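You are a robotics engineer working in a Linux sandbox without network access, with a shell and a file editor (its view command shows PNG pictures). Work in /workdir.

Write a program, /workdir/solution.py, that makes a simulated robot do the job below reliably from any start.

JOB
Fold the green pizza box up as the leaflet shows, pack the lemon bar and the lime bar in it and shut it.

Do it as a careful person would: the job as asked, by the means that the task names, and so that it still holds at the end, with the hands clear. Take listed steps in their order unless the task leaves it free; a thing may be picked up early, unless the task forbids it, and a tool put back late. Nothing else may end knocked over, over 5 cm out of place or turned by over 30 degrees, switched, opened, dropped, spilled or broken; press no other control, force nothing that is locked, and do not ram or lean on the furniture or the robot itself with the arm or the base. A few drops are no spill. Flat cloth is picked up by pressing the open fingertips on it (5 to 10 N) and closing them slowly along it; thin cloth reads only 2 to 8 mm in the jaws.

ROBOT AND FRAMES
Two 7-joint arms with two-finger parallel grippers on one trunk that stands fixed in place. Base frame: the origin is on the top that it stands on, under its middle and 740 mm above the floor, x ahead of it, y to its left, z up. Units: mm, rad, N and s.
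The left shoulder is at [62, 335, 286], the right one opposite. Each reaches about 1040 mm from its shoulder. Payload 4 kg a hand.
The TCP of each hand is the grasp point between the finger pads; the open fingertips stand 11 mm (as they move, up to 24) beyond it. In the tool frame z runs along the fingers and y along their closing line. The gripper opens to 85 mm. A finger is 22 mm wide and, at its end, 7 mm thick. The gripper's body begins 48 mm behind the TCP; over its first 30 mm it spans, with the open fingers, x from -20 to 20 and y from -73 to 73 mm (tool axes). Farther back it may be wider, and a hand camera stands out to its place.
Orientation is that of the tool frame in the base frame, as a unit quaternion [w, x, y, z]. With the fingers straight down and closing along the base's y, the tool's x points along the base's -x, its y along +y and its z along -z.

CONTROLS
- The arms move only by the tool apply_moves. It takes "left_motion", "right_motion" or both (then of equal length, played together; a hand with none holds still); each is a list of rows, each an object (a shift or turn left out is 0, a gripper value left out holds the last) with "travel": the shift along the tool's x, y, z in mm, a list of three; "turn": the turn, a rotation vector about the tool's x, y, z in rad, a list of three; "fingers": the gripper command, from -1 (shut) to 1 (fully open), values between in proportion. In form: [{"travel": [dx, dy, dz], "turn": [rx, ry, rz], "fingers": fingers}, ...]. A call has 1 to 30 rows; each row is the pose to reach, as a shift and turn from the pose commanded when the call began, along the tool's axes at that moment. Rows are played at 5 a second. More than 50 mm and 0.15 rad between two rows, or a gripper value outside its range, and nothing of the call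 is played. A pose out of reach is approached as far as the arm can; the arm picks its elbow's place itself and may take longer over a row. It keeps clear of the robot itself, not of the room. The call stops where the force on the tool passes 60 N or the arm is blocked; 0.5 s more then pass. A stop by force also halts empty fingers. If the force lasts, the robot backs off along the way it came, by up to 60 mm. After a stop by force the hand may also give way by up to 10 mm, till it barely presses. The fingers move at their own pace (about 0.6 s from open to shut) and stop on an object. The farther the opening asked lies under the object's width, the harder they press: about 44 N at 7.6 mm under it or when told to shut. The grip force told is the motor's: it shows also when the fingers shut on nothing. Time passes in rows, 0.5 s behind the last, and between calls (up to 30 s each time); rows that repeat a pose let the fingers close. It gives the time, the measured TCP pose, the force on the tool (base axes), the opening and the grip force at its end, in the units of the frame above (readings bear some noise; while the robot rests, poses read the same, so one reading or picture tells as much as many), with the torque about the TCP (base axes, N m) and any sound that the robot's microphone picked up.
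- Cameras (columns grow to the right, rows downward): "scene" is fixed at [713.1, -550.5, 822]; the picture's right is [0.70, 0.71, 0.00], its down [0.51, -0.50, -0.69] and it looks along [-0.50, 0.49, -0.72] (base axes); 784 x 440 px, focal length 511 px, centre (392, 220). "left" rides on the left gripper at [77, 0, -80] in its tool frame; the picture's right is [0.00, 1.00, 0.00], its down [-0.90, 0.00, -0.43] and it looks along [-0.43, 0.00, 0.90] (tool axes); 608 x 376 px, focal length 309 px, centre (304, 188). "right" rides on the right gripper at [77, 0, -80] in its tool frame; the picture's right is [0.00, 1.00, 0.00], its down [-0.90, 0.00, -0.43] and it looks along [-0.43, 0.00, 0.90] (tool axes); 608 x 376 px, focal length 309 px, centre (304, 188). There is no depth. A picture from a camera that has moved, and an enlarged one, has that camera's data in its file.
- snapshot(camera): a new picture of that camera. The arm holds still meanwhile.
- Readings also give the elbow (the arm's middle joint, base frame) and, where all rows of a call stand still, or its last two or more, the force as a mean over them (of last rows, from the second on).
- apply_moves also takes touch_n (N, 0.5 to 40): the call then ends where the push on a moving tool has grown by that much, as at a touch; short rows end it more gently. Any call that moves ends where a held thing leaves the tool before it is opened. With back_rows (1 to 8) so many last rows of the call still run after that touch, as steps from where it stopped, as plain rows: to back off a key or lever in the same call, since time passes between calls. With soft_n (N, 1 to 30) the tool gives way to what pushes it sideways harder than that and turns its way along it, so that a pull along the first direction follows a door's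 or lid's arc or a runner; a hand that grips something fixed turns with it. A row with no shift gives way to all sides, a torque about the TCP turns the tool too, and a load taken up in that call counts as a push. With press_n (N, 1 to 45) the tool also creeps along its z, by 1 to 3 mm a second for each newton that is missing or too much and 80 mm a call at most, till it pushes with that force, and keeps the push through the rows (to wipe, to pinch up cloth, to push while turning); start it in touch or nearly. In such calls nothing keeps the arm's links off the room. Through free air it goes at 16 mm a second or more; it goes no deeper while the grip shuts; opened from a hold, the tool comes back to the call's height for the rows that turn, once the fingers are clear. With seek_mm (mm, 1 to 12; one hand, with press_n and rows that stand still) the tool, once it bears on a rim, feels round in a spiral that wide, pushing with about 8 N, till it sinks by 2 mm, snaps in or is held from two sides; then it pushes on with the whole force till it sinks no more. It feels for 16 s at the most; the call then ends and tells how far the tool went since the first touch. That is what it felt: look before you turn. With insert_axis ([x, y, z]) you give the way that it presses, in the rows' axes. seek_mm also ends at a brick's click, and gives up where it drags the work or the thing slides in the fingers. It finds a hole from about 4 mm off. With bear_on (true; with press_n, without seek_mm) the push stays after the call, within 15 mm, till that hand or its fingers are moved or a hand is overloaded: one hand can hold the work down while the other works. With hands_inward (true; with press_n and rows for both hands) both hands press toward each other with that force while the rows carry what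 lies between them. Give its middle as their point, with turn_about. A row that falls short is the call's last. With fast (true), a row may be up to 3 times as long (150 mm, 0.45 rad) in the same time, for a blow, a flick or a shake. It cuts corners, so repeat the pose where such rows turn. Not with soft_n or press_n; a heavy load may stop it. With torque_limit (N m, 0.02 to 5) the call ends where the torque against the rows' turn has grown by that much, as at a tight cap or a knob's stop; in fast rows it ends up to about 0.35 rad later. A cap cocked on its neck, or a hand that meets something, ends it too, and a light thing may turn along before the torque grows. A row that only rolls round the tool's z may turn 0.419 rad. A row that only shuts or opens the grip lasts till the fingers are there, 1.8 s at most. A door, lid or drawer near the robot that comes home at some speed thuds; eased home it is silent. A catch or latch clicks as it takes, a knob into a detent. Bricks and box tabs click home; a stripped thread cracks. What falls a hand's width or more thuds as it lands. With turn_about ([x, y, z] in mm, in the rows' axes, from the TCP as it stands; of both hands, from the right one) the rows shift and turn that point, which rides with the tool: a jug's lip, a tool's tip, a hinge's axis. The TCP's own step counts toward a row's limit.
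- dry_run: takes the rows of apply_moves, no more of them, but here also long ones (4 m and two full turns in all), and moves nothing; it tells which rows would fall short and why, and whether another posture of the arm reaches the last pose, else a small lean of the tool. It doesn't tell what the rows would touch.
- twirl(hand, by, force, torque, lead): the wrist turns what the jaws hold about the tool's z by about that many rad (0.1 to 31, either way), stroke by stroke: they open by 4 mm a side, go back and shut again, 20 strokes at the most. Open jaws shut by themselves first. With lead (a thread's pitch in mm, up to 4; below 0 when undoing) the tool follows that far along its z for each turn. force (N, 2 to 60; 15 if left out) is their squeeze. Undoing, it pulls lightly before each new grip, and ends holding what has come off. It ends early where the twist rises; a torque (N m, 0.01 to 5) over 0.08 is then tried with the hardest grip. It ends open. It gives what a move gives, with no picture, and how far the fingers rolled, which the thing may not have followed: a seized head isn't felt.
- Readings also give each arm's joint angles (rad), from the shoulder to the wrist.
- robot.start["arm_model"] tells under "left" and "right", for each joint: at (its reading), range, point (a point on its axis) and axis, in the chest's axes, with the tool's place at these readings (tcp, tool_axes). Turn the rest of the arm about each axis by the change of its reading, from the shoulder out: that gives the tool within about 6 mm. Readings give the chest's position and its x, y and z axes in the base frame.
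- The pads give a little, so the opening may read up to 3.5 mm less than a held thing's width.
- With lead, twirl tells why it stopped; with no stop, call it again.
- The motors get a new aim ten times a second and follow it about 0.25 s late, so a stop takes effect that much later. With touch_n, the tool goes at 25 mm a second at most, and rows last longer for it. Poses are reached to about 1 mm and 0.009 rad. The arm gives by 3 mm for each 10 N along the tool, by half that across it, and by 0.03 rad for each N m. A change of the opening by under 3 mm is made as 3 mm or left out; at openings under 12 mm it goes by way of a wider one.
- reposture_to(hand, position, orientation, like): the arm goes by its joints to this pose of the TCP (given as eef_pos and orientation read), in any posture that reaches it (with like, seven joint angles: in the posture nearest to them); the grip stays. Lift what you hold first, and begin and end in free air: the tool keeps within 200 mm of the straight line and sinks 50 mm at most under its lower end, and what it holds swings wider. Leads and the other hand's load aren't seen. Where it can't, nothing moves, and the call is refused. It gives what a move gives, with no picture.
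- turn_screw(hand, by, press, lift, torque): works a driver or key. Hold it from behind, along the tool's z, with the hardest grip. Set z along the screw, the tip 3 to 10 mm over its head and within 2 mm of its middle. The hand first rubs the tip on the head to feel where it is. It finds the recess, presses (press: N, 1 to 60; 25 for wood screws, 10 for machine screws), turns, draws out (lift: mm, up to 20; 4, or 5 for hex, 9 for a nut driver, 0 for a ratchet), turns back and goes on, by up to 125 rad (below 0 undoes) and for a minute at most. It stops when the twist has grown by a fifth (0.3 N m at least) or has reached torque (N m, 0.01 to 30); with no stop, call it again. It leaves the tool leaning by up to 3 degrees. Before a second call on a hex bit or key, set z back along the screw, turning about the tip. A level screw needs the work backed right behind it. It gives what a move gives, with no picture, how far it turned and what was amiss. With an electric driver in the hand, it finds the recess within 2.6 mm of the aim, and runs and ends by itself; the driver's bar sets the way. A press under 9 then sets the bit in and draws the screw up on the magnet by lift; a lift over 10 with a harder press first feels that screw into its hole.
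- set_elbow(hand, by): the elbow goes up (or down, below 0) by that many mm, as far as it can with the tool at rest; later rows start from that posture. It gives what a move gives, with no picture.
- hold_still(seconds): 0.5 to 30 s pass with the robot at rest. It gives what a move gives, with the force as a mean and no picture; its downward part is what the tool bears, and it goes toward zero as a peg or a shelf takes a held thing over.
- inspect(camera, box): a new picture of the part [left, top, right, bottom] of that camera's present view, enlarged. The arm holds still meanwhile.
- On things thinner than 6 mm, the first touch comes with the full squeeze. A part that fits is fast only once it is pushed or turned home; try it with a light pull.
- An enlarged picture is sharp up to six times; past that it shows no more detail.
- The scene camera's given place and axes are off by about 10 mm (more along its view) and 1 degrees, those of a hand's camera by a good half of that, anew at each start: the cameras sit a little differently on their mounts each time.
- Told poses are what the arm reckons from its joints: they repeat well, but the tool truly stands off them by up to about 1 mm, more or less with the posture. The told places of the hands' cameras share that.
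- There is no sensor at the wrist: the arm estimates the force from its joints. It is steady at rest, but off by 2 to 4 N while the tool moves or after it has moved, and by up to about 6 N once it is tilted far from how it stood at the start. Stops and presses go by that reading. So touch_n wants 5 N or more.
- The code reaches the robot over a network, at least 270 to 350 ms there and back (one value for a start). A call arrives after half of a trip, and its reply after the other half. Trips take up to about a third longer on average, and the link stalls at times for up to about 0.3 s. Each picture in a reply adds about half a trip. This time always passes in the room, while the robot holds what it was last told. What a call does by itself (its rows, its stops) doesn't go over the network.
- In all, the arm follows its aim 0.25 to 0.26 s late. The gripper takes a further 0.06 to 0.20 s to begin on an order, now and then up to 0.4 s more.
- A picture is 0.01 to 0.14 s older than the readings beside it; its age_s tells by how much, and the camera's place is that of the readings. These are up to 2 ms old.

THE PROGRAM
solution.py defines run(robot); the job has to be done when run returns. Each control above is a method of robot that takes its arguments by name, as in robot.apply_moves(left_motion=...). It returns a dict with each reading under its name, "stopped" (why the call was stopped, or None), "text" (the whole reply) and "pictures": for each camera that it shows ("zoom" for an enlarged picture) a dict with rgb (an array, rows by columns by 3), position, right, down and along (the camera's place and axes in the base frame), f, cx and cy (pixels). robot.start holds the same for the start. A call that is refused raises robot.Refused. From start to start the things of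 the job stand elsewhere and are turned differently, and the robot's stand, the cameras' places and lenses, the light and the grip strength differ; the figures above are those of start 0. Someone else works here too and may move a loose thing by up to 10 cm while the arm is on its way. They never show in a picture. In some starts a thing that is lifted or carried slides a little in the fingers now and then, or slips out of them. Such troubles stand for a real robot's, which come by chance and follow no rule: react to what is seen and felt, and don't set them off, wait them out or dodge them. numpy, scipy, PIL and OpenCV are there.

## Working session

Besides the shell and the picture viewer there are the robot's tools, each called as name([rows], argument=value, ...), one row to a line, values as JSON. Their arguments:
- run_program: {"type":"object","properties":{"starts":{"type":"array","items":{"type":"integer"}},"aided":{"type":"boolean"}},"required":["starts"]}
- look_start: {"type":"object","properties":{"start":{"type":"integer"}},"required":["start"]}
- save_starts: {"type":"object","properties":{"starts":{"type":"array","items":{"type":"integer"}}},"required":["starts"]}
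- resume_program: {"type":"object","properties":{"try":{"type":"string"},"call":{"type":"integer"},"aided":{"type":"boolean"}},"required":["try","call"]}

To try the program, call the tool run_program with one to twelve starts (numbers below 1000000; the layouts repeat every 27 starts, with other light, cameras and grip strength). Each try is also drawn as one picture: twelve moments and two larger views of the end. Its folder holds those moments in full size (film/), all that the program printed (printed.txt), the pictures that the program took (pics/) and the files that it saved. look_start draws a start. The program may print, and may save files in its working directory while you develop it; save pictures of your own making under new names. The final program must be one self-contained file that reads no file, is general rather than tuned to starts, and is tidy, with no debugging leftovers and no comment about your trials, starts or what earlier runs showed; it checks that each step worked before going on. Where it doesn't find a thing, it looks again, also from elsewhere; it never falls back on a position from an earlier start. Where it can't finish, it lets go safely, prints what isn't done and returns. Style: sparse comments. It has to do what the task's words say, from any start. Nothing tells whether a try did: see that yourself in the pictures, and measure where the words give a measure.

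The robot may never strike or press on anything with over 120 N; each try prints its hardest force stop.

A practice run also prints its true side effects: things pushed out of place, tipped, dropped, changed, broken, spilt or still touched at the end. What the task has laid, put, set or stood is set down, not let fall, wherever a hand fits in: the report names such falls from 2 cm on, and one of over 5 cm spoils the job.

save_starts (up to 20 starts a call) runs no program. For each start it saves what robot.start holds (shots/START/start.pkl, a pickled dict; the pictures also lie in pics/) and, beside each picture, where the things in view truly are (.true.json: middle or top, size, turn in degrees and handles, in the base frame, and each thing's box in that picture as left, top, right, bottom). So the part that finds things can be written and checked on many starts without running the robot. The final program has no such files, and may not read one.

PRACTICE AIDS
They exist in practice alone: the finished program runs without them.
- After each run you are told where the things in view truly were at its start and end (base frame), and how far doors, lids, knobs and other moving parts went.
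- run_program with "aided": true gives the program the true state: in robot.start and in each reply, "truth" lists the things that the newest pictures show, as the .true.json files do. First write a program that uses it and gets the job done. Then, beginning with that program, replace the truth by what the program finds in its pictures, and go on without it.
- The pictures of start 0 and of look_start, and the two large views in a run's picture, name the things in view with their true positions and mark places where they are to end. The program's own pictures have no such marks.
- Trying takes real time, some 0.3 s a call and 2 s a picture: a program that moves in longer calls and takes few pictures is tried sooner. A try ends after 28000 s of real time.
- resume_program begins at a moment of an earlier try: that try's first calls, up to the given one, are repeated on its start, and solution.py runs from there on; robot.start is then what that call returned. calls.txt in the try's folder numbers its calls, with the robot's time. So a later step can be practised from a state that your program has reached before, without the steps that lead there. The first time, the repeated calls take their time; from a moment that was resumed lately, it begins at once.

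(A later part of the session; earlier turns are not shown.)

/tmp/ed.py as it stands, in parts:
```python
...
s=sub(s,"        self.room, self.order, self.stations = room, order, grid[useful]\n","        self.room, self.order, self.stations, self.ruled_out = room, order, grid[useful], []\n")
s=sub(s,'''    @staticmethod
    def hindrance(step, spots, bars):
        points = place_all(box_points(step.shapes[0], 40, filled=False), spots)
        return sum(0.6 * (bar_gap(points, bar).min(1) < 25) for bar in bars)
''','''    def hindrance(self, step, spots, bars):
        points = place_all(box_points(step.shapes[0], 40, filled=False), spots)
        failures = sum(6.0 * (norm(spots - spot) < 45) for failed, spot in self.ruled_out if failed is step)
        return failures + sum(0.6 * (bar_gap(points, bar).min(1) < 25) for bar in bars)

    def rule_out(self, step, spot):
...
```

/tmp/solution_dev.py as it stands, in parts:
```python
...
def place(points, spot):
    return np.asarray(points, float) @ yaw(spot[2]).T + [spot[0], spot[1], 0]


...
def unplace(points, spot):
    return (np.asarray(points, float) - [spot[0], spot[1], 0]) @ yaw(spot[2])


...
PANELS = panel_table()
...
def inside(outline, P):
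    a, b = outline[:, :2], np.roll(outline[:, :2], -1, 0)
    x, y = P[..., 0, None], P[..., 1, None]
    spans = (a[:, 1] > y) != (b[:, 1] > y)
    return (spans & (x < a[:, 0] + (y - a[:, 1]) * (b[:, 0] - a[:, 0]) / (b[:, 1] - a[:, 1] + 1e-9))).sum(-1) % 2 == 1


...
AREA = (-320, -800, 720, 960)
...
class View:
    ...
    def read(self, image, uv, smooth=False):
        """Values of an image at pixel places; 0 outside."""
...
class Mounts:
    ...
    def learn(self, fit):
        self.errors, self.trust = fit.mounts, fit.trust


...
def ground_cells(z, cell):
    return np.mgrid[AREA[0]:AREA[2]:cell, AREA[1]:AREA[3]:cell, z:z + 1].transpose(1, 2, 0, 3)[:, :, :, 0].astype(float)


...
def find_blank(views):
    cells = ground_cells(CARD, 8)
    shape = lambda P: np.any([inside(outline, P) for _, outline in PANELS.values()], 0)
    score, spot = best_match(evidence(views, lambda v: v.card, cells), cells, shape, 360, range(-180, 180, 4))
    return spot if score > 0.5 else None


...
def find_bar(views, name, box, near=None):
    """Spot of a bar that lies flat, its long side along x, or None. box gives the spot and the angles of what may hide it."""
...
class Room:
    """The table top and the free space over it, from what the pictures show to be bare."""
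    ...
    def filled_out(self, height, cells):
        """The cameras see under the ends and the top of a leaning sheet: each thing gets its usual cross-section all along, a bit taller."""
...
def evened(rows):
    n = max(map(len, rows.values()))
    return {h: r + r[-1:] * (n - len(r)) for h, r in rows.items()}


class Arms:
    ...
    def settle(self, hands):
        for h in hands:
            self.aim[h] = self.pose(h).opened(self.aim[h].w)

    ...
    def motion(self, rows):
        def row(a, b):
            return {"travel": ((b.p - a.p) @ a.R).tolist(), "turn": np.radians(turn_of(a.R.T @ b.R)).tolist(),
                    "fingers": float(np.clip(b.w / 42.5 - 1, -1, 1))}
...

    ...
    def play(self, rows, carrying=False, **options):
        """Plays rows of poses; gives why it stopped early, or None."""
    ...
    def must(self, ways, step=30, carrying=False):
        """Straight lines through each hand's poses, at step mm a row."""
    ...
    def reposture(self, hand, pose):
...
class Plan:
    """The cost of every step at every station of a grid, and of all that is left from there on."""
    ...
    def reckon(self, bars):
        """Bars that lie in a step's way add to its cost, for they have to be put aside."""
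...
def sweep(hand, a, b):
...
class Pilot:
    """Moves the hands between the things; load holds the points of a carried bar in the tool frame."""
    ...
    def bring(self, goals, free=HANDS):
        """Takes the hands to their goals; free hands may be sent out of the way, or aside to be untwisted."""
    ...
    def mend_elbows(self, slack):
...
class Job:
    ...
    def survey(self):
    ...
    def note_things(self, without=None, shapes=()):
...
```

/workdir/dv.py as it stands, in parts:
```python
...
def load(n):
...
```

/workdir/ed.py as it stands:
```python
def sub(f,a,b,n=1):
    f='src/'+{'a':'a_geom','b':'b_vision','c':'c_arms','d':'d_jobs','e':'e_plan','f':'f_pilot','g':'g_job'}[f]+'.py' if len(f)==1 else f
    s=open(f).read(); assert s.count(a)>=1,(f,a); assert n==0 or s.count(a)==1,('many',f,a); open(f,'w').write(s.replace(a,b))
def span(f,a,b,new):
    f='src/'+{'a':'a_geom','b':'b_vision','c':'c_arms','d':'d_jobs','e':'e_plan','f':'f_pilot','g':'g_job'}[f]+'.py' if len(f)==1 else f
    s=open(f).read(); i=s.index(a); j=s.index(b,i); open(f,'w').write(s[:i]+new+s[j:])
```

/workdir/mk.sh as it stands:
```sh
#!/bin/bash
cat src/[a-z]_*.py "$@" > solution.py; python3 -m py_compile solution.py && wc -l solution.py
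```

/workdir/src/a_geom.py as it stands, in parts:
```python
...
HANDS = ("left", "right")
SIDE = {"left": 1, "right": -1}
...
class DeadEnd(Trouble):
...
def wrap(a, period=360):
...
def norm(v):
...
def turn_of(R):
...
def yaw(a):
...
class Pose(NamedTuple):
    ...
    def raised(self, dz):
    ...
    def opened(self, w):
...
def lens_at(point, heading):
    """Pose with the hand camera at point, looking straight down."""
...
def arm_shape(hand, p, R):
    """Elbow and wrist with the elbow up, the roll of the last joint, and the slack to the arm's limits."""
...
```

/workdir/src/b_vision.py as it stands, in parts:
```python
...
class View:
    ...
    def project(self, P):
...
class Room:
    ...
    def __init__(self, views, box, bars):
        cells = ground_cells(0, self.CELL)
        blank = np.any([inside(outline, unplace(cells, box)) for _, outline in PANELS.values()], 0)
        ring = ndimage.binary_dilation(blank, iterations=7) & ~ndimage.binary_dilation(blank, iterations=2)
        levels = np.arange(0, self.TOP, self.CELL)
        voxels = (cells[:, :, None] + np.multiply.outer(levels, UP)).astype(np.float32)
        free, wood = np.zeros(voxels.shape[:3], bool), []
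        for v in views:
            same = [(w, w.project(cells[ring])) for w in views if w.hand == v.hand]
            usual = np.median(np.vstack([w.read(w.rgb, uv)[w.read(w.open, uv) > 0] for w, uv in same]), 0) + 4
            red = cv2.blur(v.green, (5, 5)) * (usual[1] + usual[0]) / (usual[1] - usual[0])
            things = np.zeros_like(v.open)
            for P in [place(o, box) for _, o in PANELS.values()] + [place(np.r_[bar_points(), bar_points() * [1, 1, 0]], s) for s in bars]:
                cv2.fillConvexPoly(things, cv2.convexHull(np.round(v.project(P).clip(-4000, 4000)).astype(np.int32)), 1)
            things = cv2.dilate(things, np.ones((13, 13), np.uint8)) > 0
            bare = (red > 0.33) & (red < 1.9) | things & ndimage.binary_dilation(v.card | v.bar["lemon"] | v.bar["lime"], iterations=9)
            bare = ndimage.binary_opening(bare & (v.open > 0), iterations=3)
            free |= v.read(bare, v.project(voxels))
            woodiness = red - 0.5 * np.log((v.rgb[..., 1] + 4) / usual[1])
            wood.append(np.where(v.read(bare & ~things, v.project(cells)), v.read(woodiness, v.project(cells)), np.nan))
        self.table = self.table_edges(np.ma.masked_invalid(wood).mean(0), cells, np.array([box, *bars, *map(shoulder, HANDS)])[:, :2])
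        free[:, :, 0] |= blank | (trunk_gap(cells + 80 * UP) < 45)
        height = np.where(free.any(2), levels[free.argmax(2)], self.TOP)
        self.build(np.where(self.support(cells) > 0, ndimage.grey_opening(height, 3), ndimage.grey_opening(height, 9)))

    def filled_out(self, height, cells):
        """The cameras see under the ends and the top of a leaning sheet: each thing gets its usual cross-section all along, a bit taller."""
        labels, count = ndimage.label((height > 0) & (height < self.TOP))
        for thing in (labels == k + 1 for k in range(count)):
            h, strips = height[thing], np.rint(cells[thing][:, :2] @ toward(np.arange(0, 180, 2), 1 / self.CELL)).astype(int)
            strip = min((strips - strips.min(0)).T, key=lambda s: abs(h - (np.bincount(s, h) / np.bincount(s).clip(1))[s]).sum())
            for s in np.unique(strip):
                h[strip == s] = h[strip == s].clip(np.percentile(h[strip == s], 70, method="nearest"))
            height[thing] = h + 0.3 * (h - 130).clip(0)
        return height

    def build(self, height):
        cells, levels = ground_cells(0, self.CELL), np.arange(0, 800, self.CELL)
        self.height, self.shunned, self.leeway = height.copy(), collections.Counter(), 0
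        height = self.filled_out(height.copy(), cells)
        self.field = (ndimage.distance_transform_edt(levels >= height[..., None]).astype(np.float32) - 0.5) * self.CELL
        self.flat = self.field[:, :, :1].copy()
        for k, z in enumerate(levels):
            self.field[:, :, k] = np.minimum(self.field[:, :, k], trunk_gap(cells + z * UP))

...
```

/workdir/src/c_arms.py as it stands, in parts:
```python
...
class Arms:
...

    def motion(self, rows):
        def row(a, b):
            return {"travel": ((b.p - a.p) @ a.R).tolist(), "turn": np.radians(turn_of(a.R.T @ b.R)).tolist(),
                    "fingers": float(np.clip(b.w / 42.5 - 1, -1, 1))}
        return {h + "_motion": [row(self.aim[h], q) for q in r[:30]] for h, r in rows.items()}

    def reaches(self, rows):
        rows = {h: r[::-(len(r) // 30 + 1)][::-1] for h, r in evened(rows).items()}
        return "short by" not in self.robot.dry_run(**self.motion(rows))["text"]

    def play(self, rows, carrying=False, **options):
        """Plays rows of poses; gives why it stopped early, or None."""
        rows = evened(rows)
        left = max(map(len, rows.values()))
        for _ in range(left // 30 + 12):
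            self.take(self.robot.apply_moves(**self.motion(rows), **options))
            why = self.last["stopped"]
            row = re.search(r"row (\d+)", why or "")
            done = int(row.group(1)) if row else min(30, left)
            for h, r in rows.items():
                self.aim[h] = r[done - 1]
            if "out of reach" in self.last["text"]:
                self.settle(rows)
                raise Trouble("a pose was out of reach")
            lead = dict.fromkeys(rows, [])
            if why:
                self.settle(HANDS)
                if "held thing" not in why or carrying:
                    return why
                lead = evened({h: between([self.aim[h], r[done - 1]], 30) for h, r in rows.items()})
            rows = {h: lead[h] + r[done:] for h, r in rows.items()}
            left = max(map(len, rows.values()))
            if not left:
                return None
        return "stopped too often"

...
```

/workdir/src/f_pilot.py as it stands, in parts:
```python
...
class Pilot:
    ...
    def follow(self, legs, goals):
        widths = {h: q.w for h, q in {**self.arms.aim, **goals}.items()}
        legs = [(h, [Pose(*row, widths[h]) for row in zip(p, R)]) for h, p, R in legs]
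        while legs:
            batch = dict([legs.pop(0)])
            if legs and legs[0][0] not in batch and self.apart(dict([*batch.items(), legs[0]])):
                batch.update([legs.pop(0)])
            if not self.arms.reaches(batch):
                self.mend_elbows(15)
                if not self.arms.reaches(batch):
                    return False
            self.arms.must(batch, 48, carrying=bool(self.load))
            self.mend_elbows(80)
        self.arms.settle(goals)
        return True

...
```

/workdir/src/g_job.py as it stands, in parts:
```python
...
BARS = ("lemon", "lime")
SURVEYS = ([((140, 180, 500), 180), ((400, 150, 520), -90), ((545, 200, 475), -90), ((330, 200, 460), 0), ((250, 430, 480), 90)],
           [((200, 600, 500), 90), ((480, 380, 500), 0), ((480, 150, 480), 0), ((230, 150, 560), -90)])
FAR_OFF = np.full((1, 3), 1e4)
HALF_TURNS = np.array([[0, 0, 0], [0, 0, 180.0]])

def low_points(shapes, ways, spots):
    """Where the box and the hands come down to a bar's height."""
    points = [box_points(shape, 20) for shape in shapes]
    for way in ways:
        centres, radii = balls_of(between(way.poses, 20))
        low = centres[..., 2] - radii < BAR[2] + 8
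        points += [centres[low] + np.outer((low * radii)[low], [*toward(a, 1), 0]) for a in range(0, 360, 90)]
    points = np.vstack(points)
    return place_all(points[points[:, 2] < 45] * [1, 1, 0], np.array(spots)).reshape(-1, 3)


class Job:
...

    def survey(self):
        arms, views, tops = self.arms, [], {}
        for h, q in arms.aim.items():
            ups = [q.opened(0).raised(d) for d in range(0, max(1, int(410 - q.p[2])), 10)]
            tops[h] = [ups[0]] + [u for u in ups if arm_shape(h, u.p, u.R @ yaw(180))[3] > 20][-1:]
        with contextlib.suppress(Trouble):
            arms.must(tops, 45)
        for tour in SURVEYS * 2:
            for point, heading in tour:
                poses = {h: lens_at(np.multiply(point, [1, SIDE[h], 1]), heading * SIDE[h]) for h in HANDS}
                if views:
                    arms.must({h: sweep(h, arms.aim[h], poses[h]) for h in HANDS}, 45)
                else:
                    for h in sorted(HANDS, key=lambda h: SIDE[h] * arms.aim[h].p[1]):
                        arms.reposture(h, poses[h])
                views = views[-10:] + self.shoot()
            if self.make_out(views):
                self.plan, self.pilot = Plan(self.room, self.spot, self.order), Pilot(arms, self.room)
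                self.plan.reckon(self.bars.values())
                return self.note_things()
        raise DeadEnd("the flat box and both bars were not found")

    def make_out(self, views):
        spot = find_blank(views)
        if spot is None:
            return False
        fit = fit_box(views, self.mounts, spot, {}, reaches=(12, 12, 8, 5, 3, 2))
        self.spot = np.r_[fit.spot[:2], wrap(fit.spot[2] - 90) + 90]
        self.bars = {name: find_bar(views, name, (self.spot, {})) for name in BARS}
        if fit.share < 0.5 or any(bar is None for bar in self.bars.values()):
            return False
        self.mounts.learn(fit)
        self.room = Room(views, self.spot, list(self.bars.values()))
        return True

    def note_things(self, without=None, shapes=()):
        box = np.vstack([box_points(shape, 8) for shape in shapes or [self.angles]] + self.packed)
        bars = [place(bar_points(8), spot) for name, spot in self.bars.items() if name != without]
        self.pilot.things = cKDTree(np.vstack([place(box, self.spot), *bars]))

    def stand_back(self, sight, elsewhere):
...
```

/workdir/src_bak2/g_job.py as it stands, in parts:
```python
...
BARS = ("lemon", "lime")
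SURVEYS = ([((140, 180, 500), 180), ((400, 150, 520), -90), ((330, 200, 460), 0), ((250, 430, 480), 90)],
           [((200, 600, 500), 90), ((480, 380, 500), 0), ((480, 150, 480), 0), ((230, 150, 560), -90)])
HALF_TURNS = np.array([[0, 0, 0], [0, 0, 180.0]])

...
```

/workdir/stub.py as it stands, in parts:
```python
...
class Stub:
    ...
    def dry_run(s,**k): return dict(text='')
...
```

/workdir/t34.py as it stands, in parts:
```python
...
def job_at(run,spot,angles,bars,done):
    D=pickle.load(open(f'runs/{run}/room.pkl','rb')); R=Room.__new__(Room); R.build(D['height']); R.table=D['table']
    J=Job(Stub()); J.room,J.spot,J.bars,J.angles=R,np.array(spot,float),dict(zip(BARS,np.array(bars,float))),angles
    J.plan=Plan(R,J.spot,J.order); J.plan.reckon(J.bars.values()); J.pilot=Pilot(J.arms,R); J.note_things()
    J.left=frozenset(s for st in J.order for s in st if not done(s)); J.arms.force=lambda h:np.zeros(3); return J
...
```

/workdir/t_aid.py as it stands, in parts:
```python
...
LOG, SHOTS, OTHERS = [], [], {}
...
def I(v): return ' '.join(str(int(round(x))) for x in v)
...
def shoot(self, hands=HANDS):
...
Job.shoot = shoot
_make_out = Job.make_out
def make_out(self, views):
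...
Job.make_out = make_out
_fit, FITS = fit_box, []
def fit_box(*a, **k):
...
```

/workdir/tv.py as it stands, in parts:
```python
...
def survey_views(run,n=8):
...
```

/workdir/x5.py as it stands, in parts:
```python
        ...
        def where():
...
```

```bash
cd /workdir && cat pr.py; cat tv.py | head -30; for d in runs/09[012]_*; do echo "$d $(( ${d##*start} % 27 )) $(grep -m1 ^ROOM $d/log.txt 2>/dev/null | cut -c1-140)"; done
```

```text
import pickle,sys
exec(open('solution.py').read())
ims=[]
for a in sys.argv[1:]:
    if a.isdigit():
        s,B,H,T=pickle.load(open('rooms.pkl','rb'))[int(a)]
    else:
        D=pickle.load(open(f'runs/{a}/room.pkl','rb')); s,B,H,T=D['spot'],D['bars'],D['height'],D['table']
    im=cv2.applyColorMap((H*255./320).astype('u1'),cv2.COLORMAP_VIRIDIS); k=3; im=cv2.resize(im,None,fx=k,fy=k,interpolation=cv2.INTER_NEAREST)
    px=lambda P: np.round((P[:,[1,0]]-[AREA[1],AREA[0]])/8*k).astype(np.int32)
    for _,o in PANELS.values(): cv2.polylines(im,[px(place(o,s))],True,(0,255,0))
    for b in B.values(): cv2.polylines(im,[px(place(bar_points(200)[[0,1,3,2]],b))],True,(0,200,255))
    (x0,y0),(x1,y1)=T; cv2.polylines(im,[px(np.array([[x0,y0],[x1,y0],[x1,y1],[x0,y1]]))],True,(255,255,255))
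    for c in ((0,0),(62,335),(62,-335)): cv2.circle(im,tuple(px(np.array([c]))[0].tolist()),int(50/8*k),(0,0,255))
    cv2.putText(im,a,(5,20),0,.7,(255,255,255),2); ims.append(im); print(a,np.round(s),T.tolist())
while len(ims)%2: ims.append(ims[0]*0)
cv2.imwrite('v/m.png',np.vstack([np.hstack(ims[i:i+2]) for i in range(0,len(ims),2)]))
exec(open('dv.py').read())
from PIL import Image
def survey_views(run,n=8):
    S=pickle.load(open(f'runs/{run}/shots.pkl','rb')); V=[]
    later=[s for s in S if s['by']!='survey']; M=later[0]['mounts'] if later else np.zeros((2,6))
    for s in [s for s in S if s['by']=='survey']:
        for k,h in enumerate(HANDS):
            f=sorted(glob.glob(f'runs/{run}/pics/*_{h}.png'))
            js=[(norm(np.array(json.load(open(g[:-4]+'.json'))['position'])-s['told'][k][0][0]),g) for g in f[:14]]
            g=min(js)[1]; (eye,ax),fo,c=s['told'][k]
            pic=dict(rgb=np.array(Image.open(g).convert('RGB')),position=eye,right=ax[0],down=ax[1],along=ax[2],f=fo,cx=c[0]+.5,cy=c[1]+.5)
            V.append(View(pic,h,M[k],robot_balls(s['last'],{h:rpose(s['last'],h) for h in HANDS})))
    return V
if __name__=='__main__':
    rows=[]
    for run in sys.argv[1:]:
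        V=survey_views(run); P=np.mgrid[260:440:1.5,-420:200:3,0:1].transpose(1,2,0,3)[:,:,:,0].astype(float); ims=[]
        for v in V[2:6]:
            im=v.read(v.rgb,v.project(P)); im=(im*min(3,120/np.percentile(im,70).clip(20))).clip(0,255).astype('u1').copy()
            for x in (300,336,360,400): im[int((x-260)/1.5),:12]=(255,0,0)
            ims.append(im)
        rows.append(np.hstack(ims))
    Image.fromarray(cv2.resize(np.vstack(rows),None,fx=1.5,fy=1.5)).save('v/m.png')
runs/090_start100 19 
runs/090_start101 20 
runs/090_start102 21 
runs/090_start104 23 
runs/090_start105 24 
runs/090_start108 0 
runs/090_start111 3 
runs/090_start113 5 
runs/091_start100 19 ROOM box(163 138 -4) lemon(215 -281 -69) lime(41 -145 -22) table(-80 -456 608 728)
runs/091_start108 0 ROOM box(149 -111 192) lemon(287 205 -71) lime(44 204 36) table(-176 -720 384 456)
runs/091_start110 2 ROOM box(165 54 -17) lemon(24 -194 -56) lime(171 -292 -80) table(-80 -456 608 712)
runs/091_start113 5 ROOM box(48 177 5) lemon(16 -183 85) lime(271 -173 -8) table(-136 -416 400 736)
runs/091_start115 7 ROOM box(100 -160 188) lemon(103 99 0) lime(68 199 27) table(-240 -728 240 408)
runs/091_start123 15 ROOM box(216 118 17) lemon(19 -172 -88) lime(316 -206 39) table(-80 -456 608 728)
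runs/091_start140 5 ROOM box(49 179 5) lemon(16 -181 -95) lime(271 -172 -7) table(-136 -408 560 728)
runs/092_start100 19 ROOM box(163 138 -4) lemon(215 -281 -69) lime(41 -145 -22) table(-80 -456 608 728)
runs/092_start108 0 ROOM box(149 -111 192) lemon(287 205 -71) lime(44 204 36) table(-224 -720 384 456)
runs/092_start113 5 ROOM box(48 177 5) lemon(15 -183 85) lime(271 -173 -8) table(-136 -416 400 744)
runs/092_start115 7 ROOM box(100 -160 188) lemon(103 99 0) lime(68 199 27) table(-240 -728 240 408)
runs/092_start124 16 
runs/092_start125 17 ROOM box(188 110 -3) lemon(45 -148 -39) lime(211 -126 -6) table(-128 -416 416 728)
runs/092_start132 24 ROOM box(233 -163 179) lemon(256 113 -48) lime(125 126 81) table(-160 -728 344 408)
runs/092_start138 3 ROOM box(201 -122 202) lemon(235 181 -76) lime(-4 120 -7) table(-176 -736 336 408)
runs/092_start140 5 ROOM box(49 179 5) lemon(16 -182 -95) lime(271 -172 -8) table(-136 -408 560 728)
```

```bash
cd /workdir && cp /tmp/solution_dev.py solution.py && cat dv.py | head -20; cat > t35.py <<'EOF'
exec(open('tv.py').read().split("if __name__")[0])
ims=[]
for run in sys.argv[1:]:
    V=survey_views(run); D=pickle.load(open(f'runs/{run}/room.pkl','rb'))
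    for W in (V, V[:4]+V[6:]):
        r=Room(W,D['spot'],list(D['bars'].values())); H=r.filled_out(r.height.copy(),ground_cells(0,8))
        im=cv2.applyColorMap((H.clip(0,320)*255./320).astype('u1'),cv2.COLORMAP_VIRIDIS); k=3; im=cv2.resize(im,None,fx=k,fy=k,interpolation=cv2.INTER_NEAREST)
        px=lambda P: np.round((P[:,[1,0]]-[AREA[1],AREA[0]])/8*k).astype(np.int32)
        for _,o in PANELS.values(): cv2.polylines(im,[px(place(o,D['spot']))],True,(0,255,0))
        (x0,y0),(x1,y1)=r.table; cv2.polylines(im,[px(np.array([[x0,y0],[x1,y0],[x1,y1],[x0,y1]]))],True,(255,255,255))
        cv2.putText(im,run[-3:]+f' {len(W)}',(5,20),0,.7,(255,255,255),2); ims.append(im); print(run,len(W),r.table.tolist())
cv2.imwrite('v/m.png',np.vstack([np.hstack(ims[i:i+2]) for i in range(0,len(ims),2)]))
EOF
python3 t35.py 091_start123 092_start140 092_start125 2>&1 | tail; grep -n "^AREA" src/*.py
```

```text
import pickle,json,glob,time,sys
exec(''.join(open(f).read() for f in sorted(glob.glob('src/[a-z]_*.py'))))
np.set_printoptions(precision=2,suppress=True,linewidth=200)
def rpose(last,h):
    w,x,y,z=last[h+'_orientation']; return Pose(np.array(last[h+'_eef_pos'],float),Rotation.from_quat([x,y,z,w]).as_matrix(),min(85,last[h+'_gripper_width']))
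def load(n):
    S=pickle.load(open(sorted(glob.glob(f'runs/06[12]_start{n}/survey.pkl'))[-1],'rb')); M=Mounts()
    V=[View(s['pic'],s['hand'],np.zeros(6),robot_balls(s['last'],{h:rpose(s['last'],h) for h in HANDS})) for s in S]
    T={}
    for s in S:
        for t in s['truth'] or []: T[t['name']]=t
    return V,M,T
def draw(v,spot,angles,reach=3,k=2):
    im=v.rgb.copy(); im*=min(3,110/im.mean()); im[v.open==0]*=.6; im=cv2.resize(im.clip(0,255).astype('u1'),None,fx=k,fy=k,interpolation=cv2.INTER_CUBIC)
    i,shift,uv,nrm,tried=edge_marks(v,spot,angles,reach); p=RIMS.posed(folded(angles))[0]
    for q in v.project(place(p[tried],spot)): cv2.circle(im,tuple(np.round((q+.5)*k).astype(int).tolist()),1,(255,0,0),-1)
    for q in uv: cv2.circle(im,tuple(np.round((q+.5)*k).astype(int).tolist()),1,(255,255,0),-1)
    return im
STARTS=[0,1,2,3,4,5,6,7,10,38,41,15,16,18,47,21,50,24]
091_start123 10 [[-88.0, -456.0], [608.0, 728.0]]
091_start123 8 [[-88.0, -456.0], [608.0, 728.0]]
092_start140 10 [[-136.0, -408.0], [560.0, 728.0]]
092_start140 8 [[-136.0, -408.0], [560.0, 728.0]]
092_start125 10 [[-128.0, -416.0], [416.0, 728.0]]
092_start125 8 [[-128.0, -408.0], [440.0, 728.0]]
src/b_vision.py:5:AREA = (-320, -800, 720, 960)
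```

View /workdir/v/m.png

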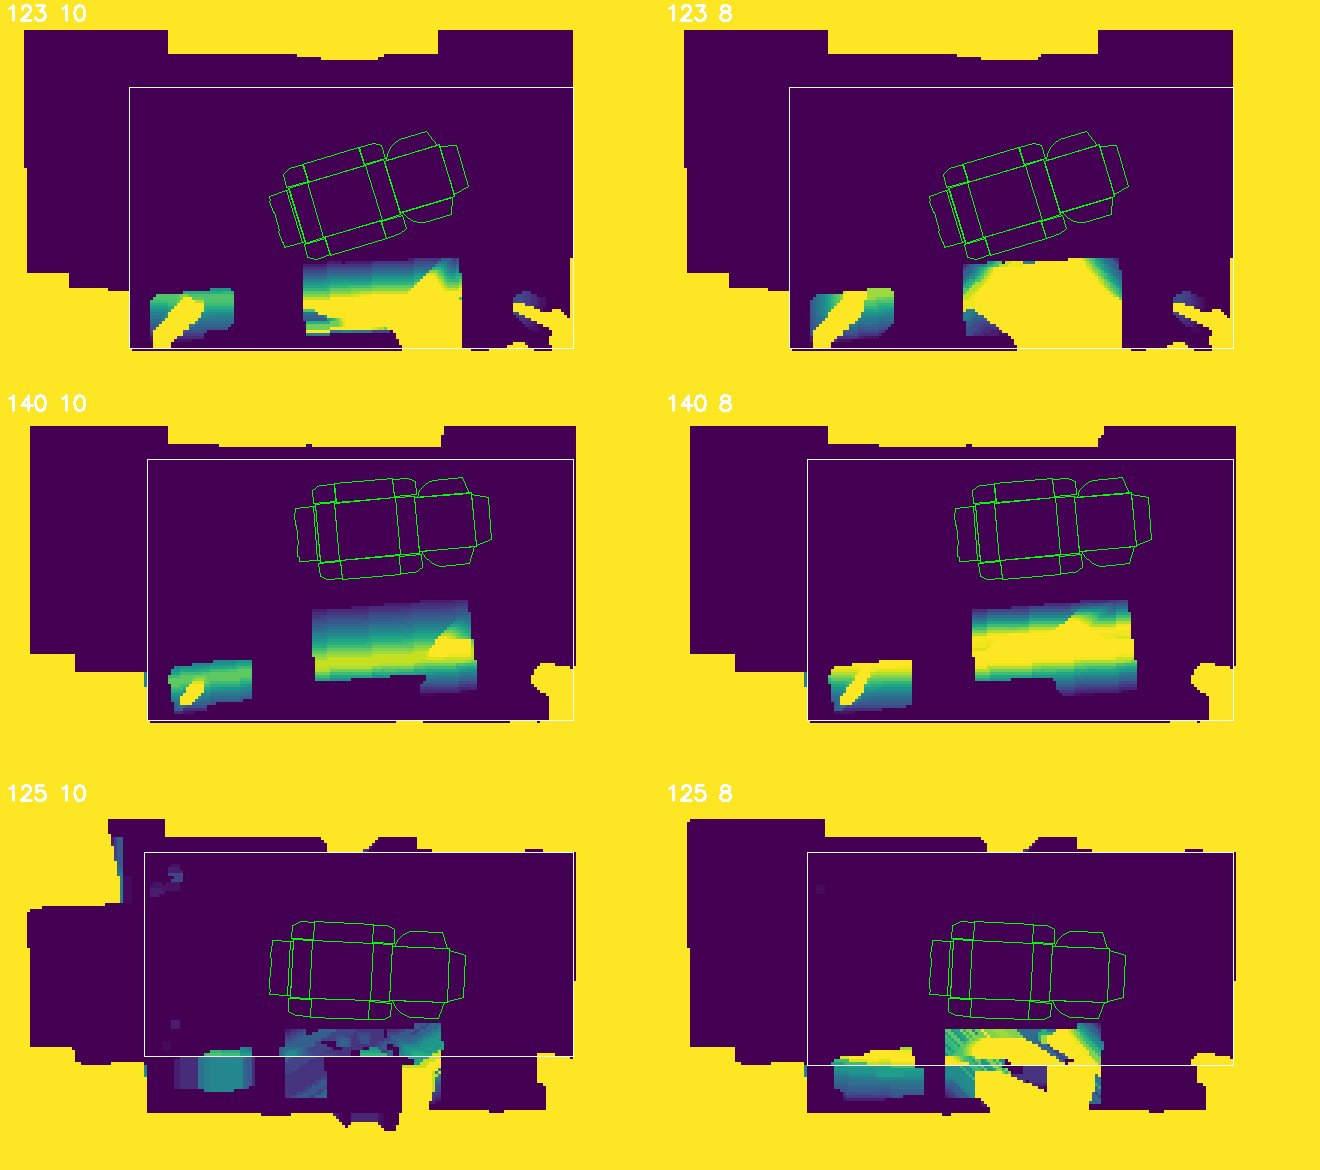

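```bash
cd /workdir && sed -n '/^class View/,/^def covered/p' src/b_vision.py; cat > t36.py <<'EOF'
exec(open('tv.py').read().split("if __name__")[0])
run=sys.argv[1]; V=survey_views(run); D=pickle.load(open(f'runs/{run}/room.pkl','rb')); box=D['spot']
cells = ground_cells(0, 8)
blank = np.any([inside(outline, unplace(cells, box)) for _, outline in PANELS.values()], 0)
ring = ndimage.binary_dilation(blank, iterations=7) & ~ndimage.binary_dilation(blank, iterations=2)
rows=[]
for k in map(int,sys.argv[2:]):
    v=V[k]; same = [(w, w.project(cells[ring])) for w in V if w.hand == v.hand]
    usual = np.median(np.vstack([w.read(w.rgb, uv)[w.read(w.open, uv) > 0] for w, uv in same]), 0) + 4
    red = cv2.blur(v.green, (5, 5)) * (usual[1] + usual[0]) / (usual[1] - usual[0]); print(k,v.hand,usual)
    bare=(red>.33)&(red<1.9)
    rows.append(np.hstack([v.rgb.clip(0,255).astype('u1'),cv2.applyColorMap(((red+.5)/2.5*255).clip(0,255).astype('u1'),cv2.COLORMAP_JET)[...,::-1]]))
Image.fromarray(np.vstack(rows)).save('v/m.png')
EOF
python3 t36.py 092_start125 2 4 5
```

```text
class View:
    """A picture from a hand's camera; error is a shift and a turn in its axes, and balls give the robot, which hides a part of it."""

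    def __init__(self, picture, hand, error, balls):
        self.told = np.array(picture["position"], float), np.array([picture[k] for k in ("right", "down", "along")], float)
        self.f, self.centre = picture["f"], np.array([picture["cx"], picture["cy"]]) - 0.5
        self.hand, self.error = hand, error
        self.rgb = cv2.GaussianBlur(np.asarray(picture["rgb"], np.float32), (0, 0), 0.7)
        r, g, b = np.moveaxis(self.rgb + 4, -1, 0)
        self.green = (g - r) / (g + r)
        self.card = (self.green > 0.13) & (g > 0.97 * b) & (b > 0.75 * r) & (g > 16)
        hue = cv2.cvtColor(self.rgb / 255, cv2.COLOR_RGB2HSV)[..., 0]
        yellowish = (g - b > 12 + 0.07 * g) & (g > 45)
        self.bar = {"lemon": yellowish & (hue > 40) & (hue < 61), "lime": yellowish & (hue > 59) & (hue < 102)}
        self.glare = (g > 225) & (g - b < 30)
        self.open = np.ones(g.shape, np.uint8)
        eye, axes = self.frame()
        ring = np.linspace(0, 360, 16, endpoint=False)
        for centre, radius in zip((balls[:, :3] - eye) @ axes.T, balls[:, 3]):
            far = norm(centre)
            if far > radius + 8 and centre[2] > 0:
                u = np.cross(centre, [0.6, 0.8, 0.01])
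                u, v = u / norm(u), np.cross(centre / far, u / norm(u))
                rim = centre + np.multiply.outer(cos(ring), u) * radius * 1.05 + np.multiply.outer(sin(ring), v) * radius * 1.05
                uv = self.centre + self.f * rim[:, :2] / np.maximum(rim[:, 2:], 0.1 * far)
                cv2.fillConvexPoly(self.open, np.round(uv).astype(np.int32), 0)
        self.face = np.clip((self.green - 0.01) / 0.16, 0, 1) * (b > 0.7 * r)
        unprinted = cv2.morphologyEx(self.face, cv2.MORPH_CLOSE, np.ones((9, 9)))
        self.greenness = (2 * unprinted - 1) * self.open * ~(self.bar["lemon"] | self.bar["lime"])

    def frame(self):
        eye, axes = self.told
        return eye + self.error[:3] @ axes, turn(self.error[3:]) @ axes

    def project(self, P):
        eye, axes = self.frame()
        d = (P - eye) @ axes.T
        return self.centre + self.f * d[..., :2] / np.maximum(d[..., 2:], 10)

    def ground(self, uv, z=0.0):
        eye, axes = self.frame()
        rays = np.c_[(uv - self.centre) / self.f, np.ones(len(uv))] @ axes
        return eye + rays * ((z - eye[2]) / np.minimum(rays[:, 2:], -1e-3))

    def read(self, image, uv, smooth=False):
        """Values of an image at pixel places; 0 outside."""
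        if smooth:
            return ndimage.map_coordinates(image, [uv[..., 1], uv[..., 0]], order=1)
        u, v = np.moveaxis(np.round(np.clip(uv, -2, 4000)).astype(int), -1, 0)
        within = (u >= 0) & (v >= 0) & (u < image.shape[1]) & (v < image.shape[0])
        return image[v * within, u * within] * within.reshape(within.shape + (1,) * (image.ndim - 2))


def covered(eye, P, moves):
2 left [68.14 60.63 54.44]
4 left [68.14 60.63 54.44]
5 right [70.55 62.66 50.38]
```

View /workdir/v/m.png

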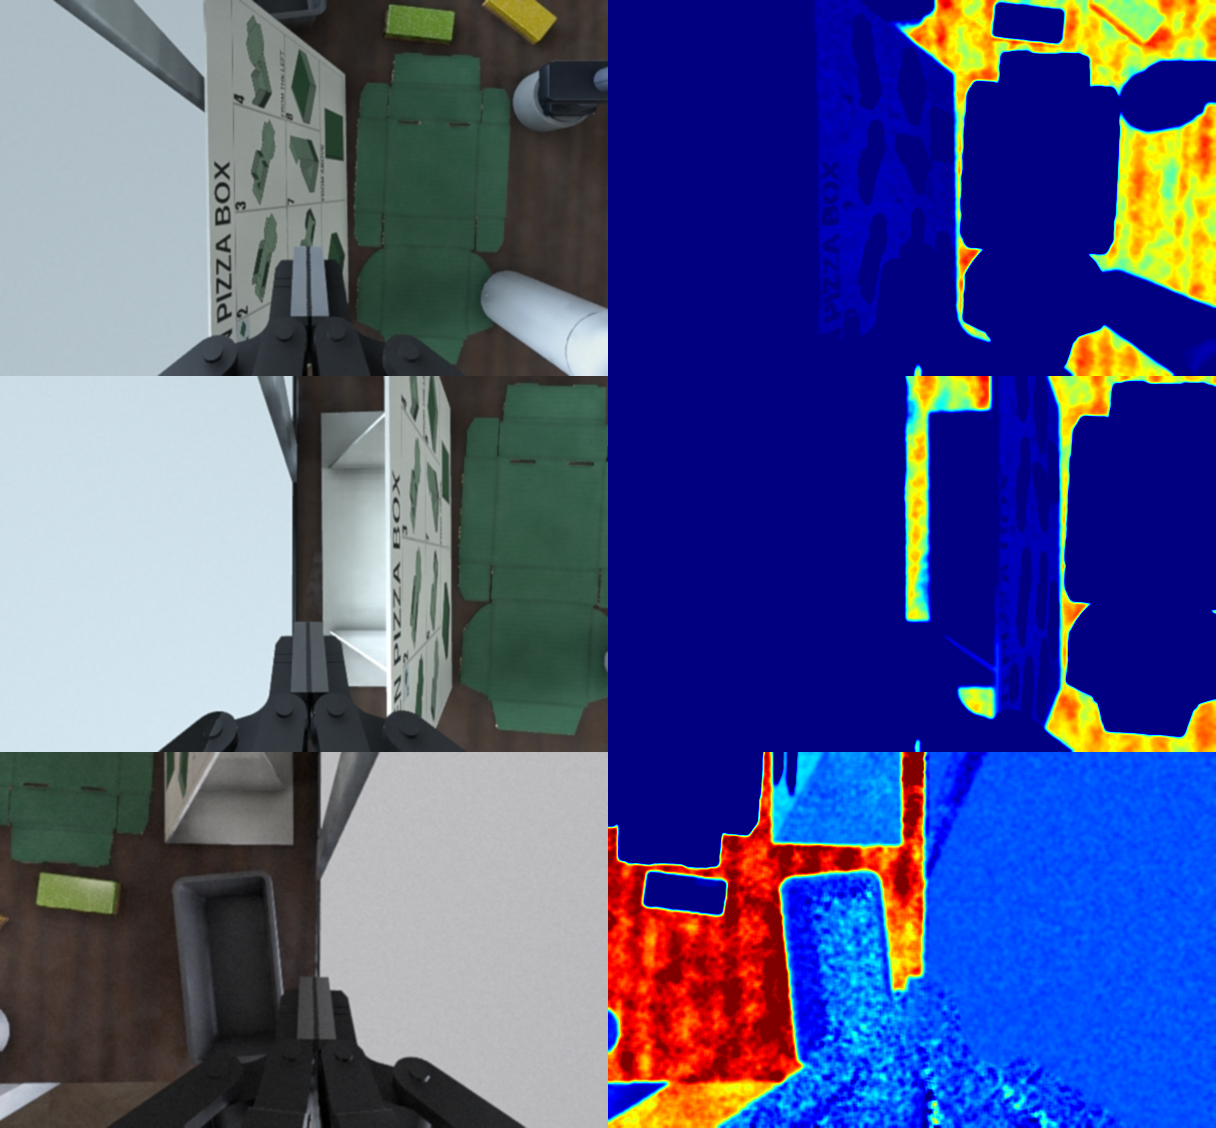

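```bash
cd /workdir && ls runs/*/room.pkl | wc -l; ls runs/*/shots.pkl | sed 's/runs.//;s/.shots.pkl//' | tr '\n' ' '; echo; ls runs/*/survey.pkl | sed 's/runs.//;s/.survey.pkl//' | tr '\n' ' '; cat > t37.py <<'EOF'
exec(open('tv.py').read().split("if __name__")[0])
import os
seen=set(); cells = ground_cells(0, 8)
for f in sorted(glob.glob('runs/*/shots.pkl'))[::-1]:
    run=f.split('/')[1]; n=int(run.split('start')[1])
    if n in seen: continue
    try:
        S=pickle.load(open(f,'rb')); V=survey_views(run); box=[s for s in S if s['by']!='survey'][0]['spot']
        if len(V)<8: continue
    except Exception as e: continue
    seen.add(n)
    blank = np.any([inside(outline, unplace(cells, box)) for _, outline in PANELS.values()], 0)
    ring = ndimage.binary_dilation(blank, iterations=7) & ~ndimage.binary_dilation(blank, iterations=2)
    o=f'{run:14s} L{n%27:2d}'
    for h in HANDS:
        W=[v for v in V if v.hand==h]
        def samp(m): return np.vstack([w.read(w.rgb, w.project(cells[m]))[w.read(w.open, w.project(cells[m])) > 0] for w in W])+4
        G=lambda c:(c[...,1]-c[...,0])/(c[...,1]+c[...,0])*100
        c,r=samp(ndimage.binary_erosion(blank,iterations=2)),samp(ring); fing=np.vstack([w.rgb[255:305,294:316].reshape(-1,3) for w in W])+4
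        o+=f' | card {np.median(G(c)):3.0f} g{np.median(c[:,1]):3.0f} wood '+' '.join(f'{x:3.0f}' for x in np.percentile(G(r),[10,30,50]))+f' g{np.median(r[:,1]):3.0f} pad {np.median(G(fing)):3.0f}'
    print(o)
EOF
python3 t37.py 2>&1 | tail -40
```

```text
74
063_start0 063_start15 063_start38 063_start4 063_start41 064_start38 065_start38 066_start38 067_start0 067_start15 067_start21 067_start38 067_start4 067_start41 068_start4 069_start0 069_start17 069_start2 069_start21 069_start23 069_start7 069_start8 069_start9 073_start23 074_start23 075_start23 076_start23 077_start12 077_start13 077_start17 077_start19 077_start2 077_start22 077_start23 077_start25 077_start26 077_start7 080_start13 081_start2 082_start22 084_start26 085_start57 085_start59 085_start61 085_start66 085_start69 085_start70 085_start71 085_start73 085_start76 085_start78 086_start2 086_start23 086_start25 086_start59 086_start61 086_start66 086_start70 086_start71 086_start73 086_start76 086_start78 087_start73 088_start76 089_start50 089_start57 089_start59 089_start66 089_start69 089_start70 089_start71 089_start76 089_start78 089_start83 091_start100 091_start108 091_start110 091_start113 091_start115 091_start123 091_start140 092_start100 092_start108 092_start113 092_start115 092_start124 092_start125 092_start132 092_start138 092_start140 
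061_start0 061_start15 061_start2 061_start21 061_start38 061_start41 061_start47 061_start5 061_start50 061_start7 062_start1 062_start10 062_start16 062_start18 062_start2 062_start24 062_start3 062_start4 062_start6 092_start140   L 5 | card  21 g 80 wood -12 -11 -10 g 47 pad   1 | card  20 g 70 wood -12 -11 -11 g 44 pad   0
092_start138   L 3 | card  20 g 85 wood -13 -12 -11 g 58 pad  -2 | card  19 g 90 wood -13 -12 -11 g 60 pad  -3
092_start132   L24 | card  20 g139 wood -11 -10  -9 g 87 pad  -1 | card  23 g112 wood  -9  -8  -7 g 73 pad   2
092_start125   L17 | card  24 g 86 wood  -8  -7  -6 g 61 pad   4 | card  20 g 79 wood -12 -10  -2 g 63 pad  -1
092_start115   L 7 | card  21 g125 wood -11 -10  -8 g 77 pad  -0 | card  21 g141 wood -11 -10  -8 g 99 pad   0
092_start113   L 5 | card  19 g142 wood -14 -13 -12 g 80 pad  -2 | card  21 g144 wood -11 -11 -10 g 85 pad   0
092_start108   L 0 | card  24 g124 wood  -8  -8  -7 g 77 pad   3 | card  22 g121 wood -10 -10  -9 g 76 pad   1
092_start100   L19 | card  24 g139 wood  -8  -8  -7 g 79 pad   3 | card  22 g152 wood -10  -9  -9 g 85 pad   2
091_start123   L15 | card  21 g 86 wood -12 -11 -10 g 54 pad  -0 | card  22 g 94 wood -12 -11 -10 g 62 pad   1
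091_start110   L 2 | card  23 g147 wood -10  -9  -8 g 86 pad   2 | card  21 g155 wood -11 -10  -9 g 84 pad   0
089_start83    L 2 | card  22 g122 wood -11 -10  -9 g 71 pad   1 | card  22 g127 wood -10  -9  -9 g 74 pad   1
089_start78    L24 | card  24 g157 wood  -7  -6  -5 g 93 pad   3 | card  22 g157 wood -10  -9  -8 g101 pad   1
089_start76    L22 | card  20 g157 wood -11 -10  -6 g129 pad  -1 | card  22 g159 wood  -9  -8  -7 g104 pad   1
089_start71    L17 | card  21 g150 wood -11 -10  -8 g 87 pad   1 | card  22 g110 wood -11  -9   0 g 68 pad   1
089_start70    L16 | card  22 g166 wood -10  -9  -9 g 93 pad   1 | card  23 g157 wood  -9  -8  -7 g 86 pad   3
089_start69    L15 | card  21 g130 wood -12 -11 -10 g 71 pad   1 | card  20 g130 wood -13 -12 -11 g 73 pad  -0
089_start66    L12 | card  23 g128 wood  -8  -7  -6 g 83 pad   2 | card  23 g111 wood -10  -9  -8 g 72 pad   2
089_start59    L 5 | card  22 g102 wood -10  -9  -8 g 58 pad   2 | card  21 g103 wood -11 -10 -10 g 56 pad  -0
089_start57    L 3 | card  20 g113 wood -13 -12 -11 g 67 pad  -1 | card  21 g114 wood -11 -10  -9 g 68 pad  -1
089_start50    L23 | card  19 g117 wood -13 -12 -12 g 68 pad  -1 | card  20 g128 wood -12 -11 -11 g 68 pad  -1
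086_start73    L19 | card  21 g144 wood -11 -10  -9 g 82 pad   1 | card  21 g163 wood -10  -9  -9 g 93 pad   1
086_start61    L 7 | card  21 g115 wood -10  -9  -8 g 79 pad  -0 | card  22 g105 wood -11  -9  -8 g 80 pad  -0
086_start25    L25 | card  26 g134 wood  -6  -5  -5 g 85 pad   5 | card  23 g141 wood  -9  -9  -8 g 89 pad   2
086_start23    L23 | card  21 g148 wood -11 -10 -10 g 86 pad   1 | card  21 g145 wood -11 -10  -9 g 82 pad   1
086_start2     L 2 | card  18 g112 wood -14 -13 -13 g 65 pad  -3 | card  19 g106 wood -14 -13 -12 g 63 pad  -2
077_start7     L 7 | card  19 g138 wood -12 -11  -9 g 92 pad  -2 | card  21 g115 wood -11 -10  -9 g 74 pad  -0
077_start26    L26 | card  21 g156 wood -11 -10  -8 g105 pad  -0 | card  24 g146 wood  -8  -7  -6 g 93 pad   3
077_start22    L22 | card  21 g154 wood -11  -9  -5 g143 pad  -0 | card  22 g134 wood -11  -9  -8 g 87 pad   0
077_start17    L17 | card  21 g149 wood -11 -10  -9 g 90 pad   1 | card  23 g151 wood  -9  -8   1 g104 pad   2
077_start13    L13 | card  21 g110 wood -12 -10  -9 g 70 pad   0 | card  19 g103 wood -16 -14 -13 g 61 pad  -2
077_start12    L12 | card  24 g153 wood  -7  -6  -5 g100 pad   3 | card  23 g171 wood  -9  -7  -7 g109 pad   3
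069_start9     L 9 | card  19 g118 wood -13 -12 -11 g 73 pad  -1 | card  18 g119 wood -14 -14 -13 g 74 pad  -3
069_start8     L 8 | card  20 g110 wood -12 -10  -9 g 74 pad  -1 | card  21 g106 wood -11 -10  -9 g 70 pad  -0
069_start21    L21 | card  19 g150 wood -13 -12 -11 g 91 pad  -2 | card  19 g162 wood -13 -12 -11 g 97 pad  -2
069_start0     L 0 | card  20 g110 wood -14 -13 -12 g 65 pad  -2 | card  20 g133 wood -13 -12 -11 g 83 pad  -2
```

```bash
cd /workdir && cat > /tmp/e1.py <<'EOF'
import sys; sys.path.insert(0,'/workdir')
from ed import *
span('b','''        for v in views:
            same = [(w, w.project(cells[ring]))''','''            things = np.zeros_like(v.open)''','''        tints = {h: self.tints([v for v in views if v.hand == h], cells[blank], cells[ring]) for h in HANDS}
        for v in views:
            grey, brown, brightness = tints[v.hand]
            red = (grey - cv2.blur(v.green, (5, 5))) / (grey - brown)
''')
sub('b','(red > 0.33) & (red < 1.9)','(red > 0.38) & (red < 1.9)')
sub('b','np.log((v.rgb[..., 1] + 4) / usual[1])','np.log((v.rgb[..., 1] + 4) / (brightness + 4))')
sub('b','''    def filled_out(self''','''    @staticmethod
    def tints(views, on_card, around):
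        """How green a camera shows grey, judged by the card, and how green and how bright the wood."""
        def samples(P):
            return np.vstack([v.read(np.dstack([v.green, v.rgb[..., 1]]), v.project(P))[v.read(v.open, v.project(P)) > 0] for v in views])
        wood = samples(around)
        return np.median(samples(on_card)[:, 0]) - 0.21, *np.median(wood[wood[:, 0] < np.percentile(wood[:, 0], 65)], 0)

    def filled_out(self''')
sub('b','''        height = self.filled_out(height.copy(), cells)
''','''        wall = (height == self.TOP) & (cells[..., 0] > self.table[1, 0])
        height = np.where(wall, levels[-1], self.filled_out(height.copy(), cells))
''')
# arms
span('c','''    def motion(self, rows):''','''    def play(self''','''    def motion(self, rows):
        def told(start, poses):
            turned = np.zeros(3)
            for q in poses:
                short = np.radians(turn_of(start.R.T @ q.R))
                turned = min(short, short - 2 * np.pi * short / max(norm(short), 1e-9), key=lambda v: norm(v - turned))
                yield {"travel": ((q.p - start.p) @ start.R).tolist(), "turn": turned.tolist(),
                       "fingers": float(np.clip(q.w / 42.5 - 1, -1, 1))}
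        return {h + "_motion": list(told(self.aim[h], r[:30])) for h, r in rows.items()}

    def reaches(self, rows):
        return "short by" not in self.robot.dry_run(**self.motion(evened(rows)))["text"]

''')
span('f','''            if not self.arms.reaches(batch):
                self.mend_elbows(15)''','''        self.arms.settle(goals)''','''            batch = evened(batch)
            for k in range(0, max(map(len, batch.values())), 28):
                rows = {h: r[k:k + 28] for h, r in batch.items()}
                if not self.arms.reaches(rows):
                    self.mend_elbows(30)
                    if not self.arms.reaches(rows):
                        return False
                self.arms.must(rows, 48, carrying=bool(self.load))
            self.mend_elbows(80)
''')
span('g','SURVEYS = (','FAR_OFF =','''SURVEYS = ([((140, 180, 500), 180), ((400, 150, 520), -90), ((330, 200, 460), 0), ((250, 430, 480), 90)],
           [((200, 600, 500), 90), ((370, 400, 500), 0), ((370, 130, 520), 0), ((230, 150, 560), -90)])
''')
sub('g','''def low_points(''','''def overhead(point, heading):
    """Poses with the left camera over the point and the right one opposite."""
    return {h: lens_at(np.multiply(point, [1, SIDE[h], 1]), heading * SIDE[h]) for h in HANDS}


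def low_points(''')
span('g','''    def survey(self):''','''    def note_things(''','''    def survey(self):
        views = self.tour()
        self.map_room(views)
        far = self.room.table[1, 0] - 80
        if far > 440:
            # What stands on the far part of the table is only seen as slim as it is from right above.
            with contextlib.suppress(Trouble):
                self.pilot.bring(overhead((min(far, 530), 200, 475), -90))
                self.map_room(views + self.shoot())
        self.plan = Plan(self.room, self.spot, self.order)
        self.plan.reckon(self.bars.values())

    def tour(self):
        """Takes pictures from above till the flat box and both bars are found."""
        arms, views, tops = self.arms, [], {}
        for h, q in arms.aim.items():
            ups = [q.opened(0).raised(d) for d in range(0, max(1, int(410 - q.p[2])), 10)]
            tops[h] = [ups[0]] + [u for u in ups if arm_shape(h, u.p, u.R @ yaw(180))[3] > 20][-1:]
        with contextlib.suppress(Trouble):
            arms.must(tops, 45)
        for stops in SURVEYS * 2:
            for poses in itertools.starmap(overhead, stops):
                with contextlib.suppress(Trouble):
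                    if views:
                        arms.must({h: sweep(h, arms.aim[h], poses[h]) for h in HANDS}, 45)
                    else:
                        for h in sorted(HANDS, key=lambda h: SIDE[h] * arms.aim[h].p[1]):
                            arms.reposture(h, poses[h])
                views = views[-10:] + self.shoot()
            if self.make_out(views):
                return views
        raise DeadEnd("the flat box and both bars were not found")

    def make_out(self, views):
        spot = find_blank(views)
        if spot is None:
            return False
        fit = fit_box(views, self.mounts, spot, {}, reaches=(12, 12, 8, 5, 3, 2))
        self.spot = np.r_[fit.spot[:2], wrap(fit.spot[2] - 90) + 90]
        self.bars = {name: find_bar(views, name, (self.spot, {})) for name in BARS}
        if fit.share < 0.5 or any(bar is None for bar in self.bars.values()):
            return False
        self.mounts.learn(fit)
        return True

    def map_room(self, views):
        self.room = Room(views, self.spot, list(self.bars.values()))
        self.pilot = Pilot(self.arms, self.room)
        self.note_things()

''')
EOF
python3 /tmp/e1.py && sed -n '/^def between/,/^def shoulder/p' src/a_geom.py && python3 - <<'EOF'
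import re
s=open('/workdir/t_aid.py').read()
a=s.index('_make_out = Job.make_out'); b=s.index('_fit, FITS')
s=s[:a]+'''_map_room = Job.map_room
def map_room(self, views):
    _map_room(self, views)
    pickle.dump(dict(height=self.room.height, table=self.room.table, spot=self.spot, bars=self.bars), open('room.pkl', 'wb')); LOG.append(f'ROOM box({I(self.spot)}) ' + ' '.join(f'{k}({I(v)})' for k, v in self.bars.items()) + f' table({I(self.room.table.ravel())})')
Job.map_room = map_room
'''+s[b:]
open('/workdir/t_aid.py','w').write(s)
s=open('/workdir/tv.py').read()
s=s.replace("s['by']!='survey'","s['by'] not in ('survey','tour')").replace("s['by']=='survey'","s['by'] in ('survey','tour')")
open('/workdir/tv.py','w').write(s)
EOF
./mk.sh t_aid.py; python3 t35.py 092_start113 092_start125 089_start71 089_start70 2>&1 | tail
```

```text
def between(poses, step, twist=8.0):
    """Rows that lead in straight lines from the first pose through the others."""
    rows = []
    for a, b in zip(poses, poses[1:]):
        d = turn_of(a.R.T @ b.R)
        n = max(1, int(np.ceil(max(norm(b.p - a.p) / step, norm(d) / twist) - 1e-6)))
        rows += [Pose(a.p + (b.p - a.p) * k / n, a.R @ turn(d * k / n), b.w) for k in range(1, n + 1)]
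    return rows


# ---------------------------------------------------------------- the robot's shape

UPPER_ARM, FOREARM, WRIST = 420.8, 314.4, 309.5
LENS = np.array([77.0, 0.0, -80.0])
LENS_TILT = 25.6


def shoulder(hand):
2213 solution.py
092_start113 10 [[-136.0, -416.0], [408.0, 728.0]]
092_start113 8 [[-136.0, -416.0], [400.0, 728.0]]
092_start125 10 [[-136.0, -416.0], [400.0, 728.0]]
092_start125 8 [[-136.0, -416.0], [400.0, 728.0]]
089_start71 10 [[-136.0, -408.0], [560.0, 728.0]]
089_start71 8 [[-136.0, -416.0], [568.0, 728.0]]
089_start70 10 [[-128.0, -408.0], [408.0, 728.0]]
089_start70 8 [[-128.0, -416.0], [408.0, 728.0]]
```

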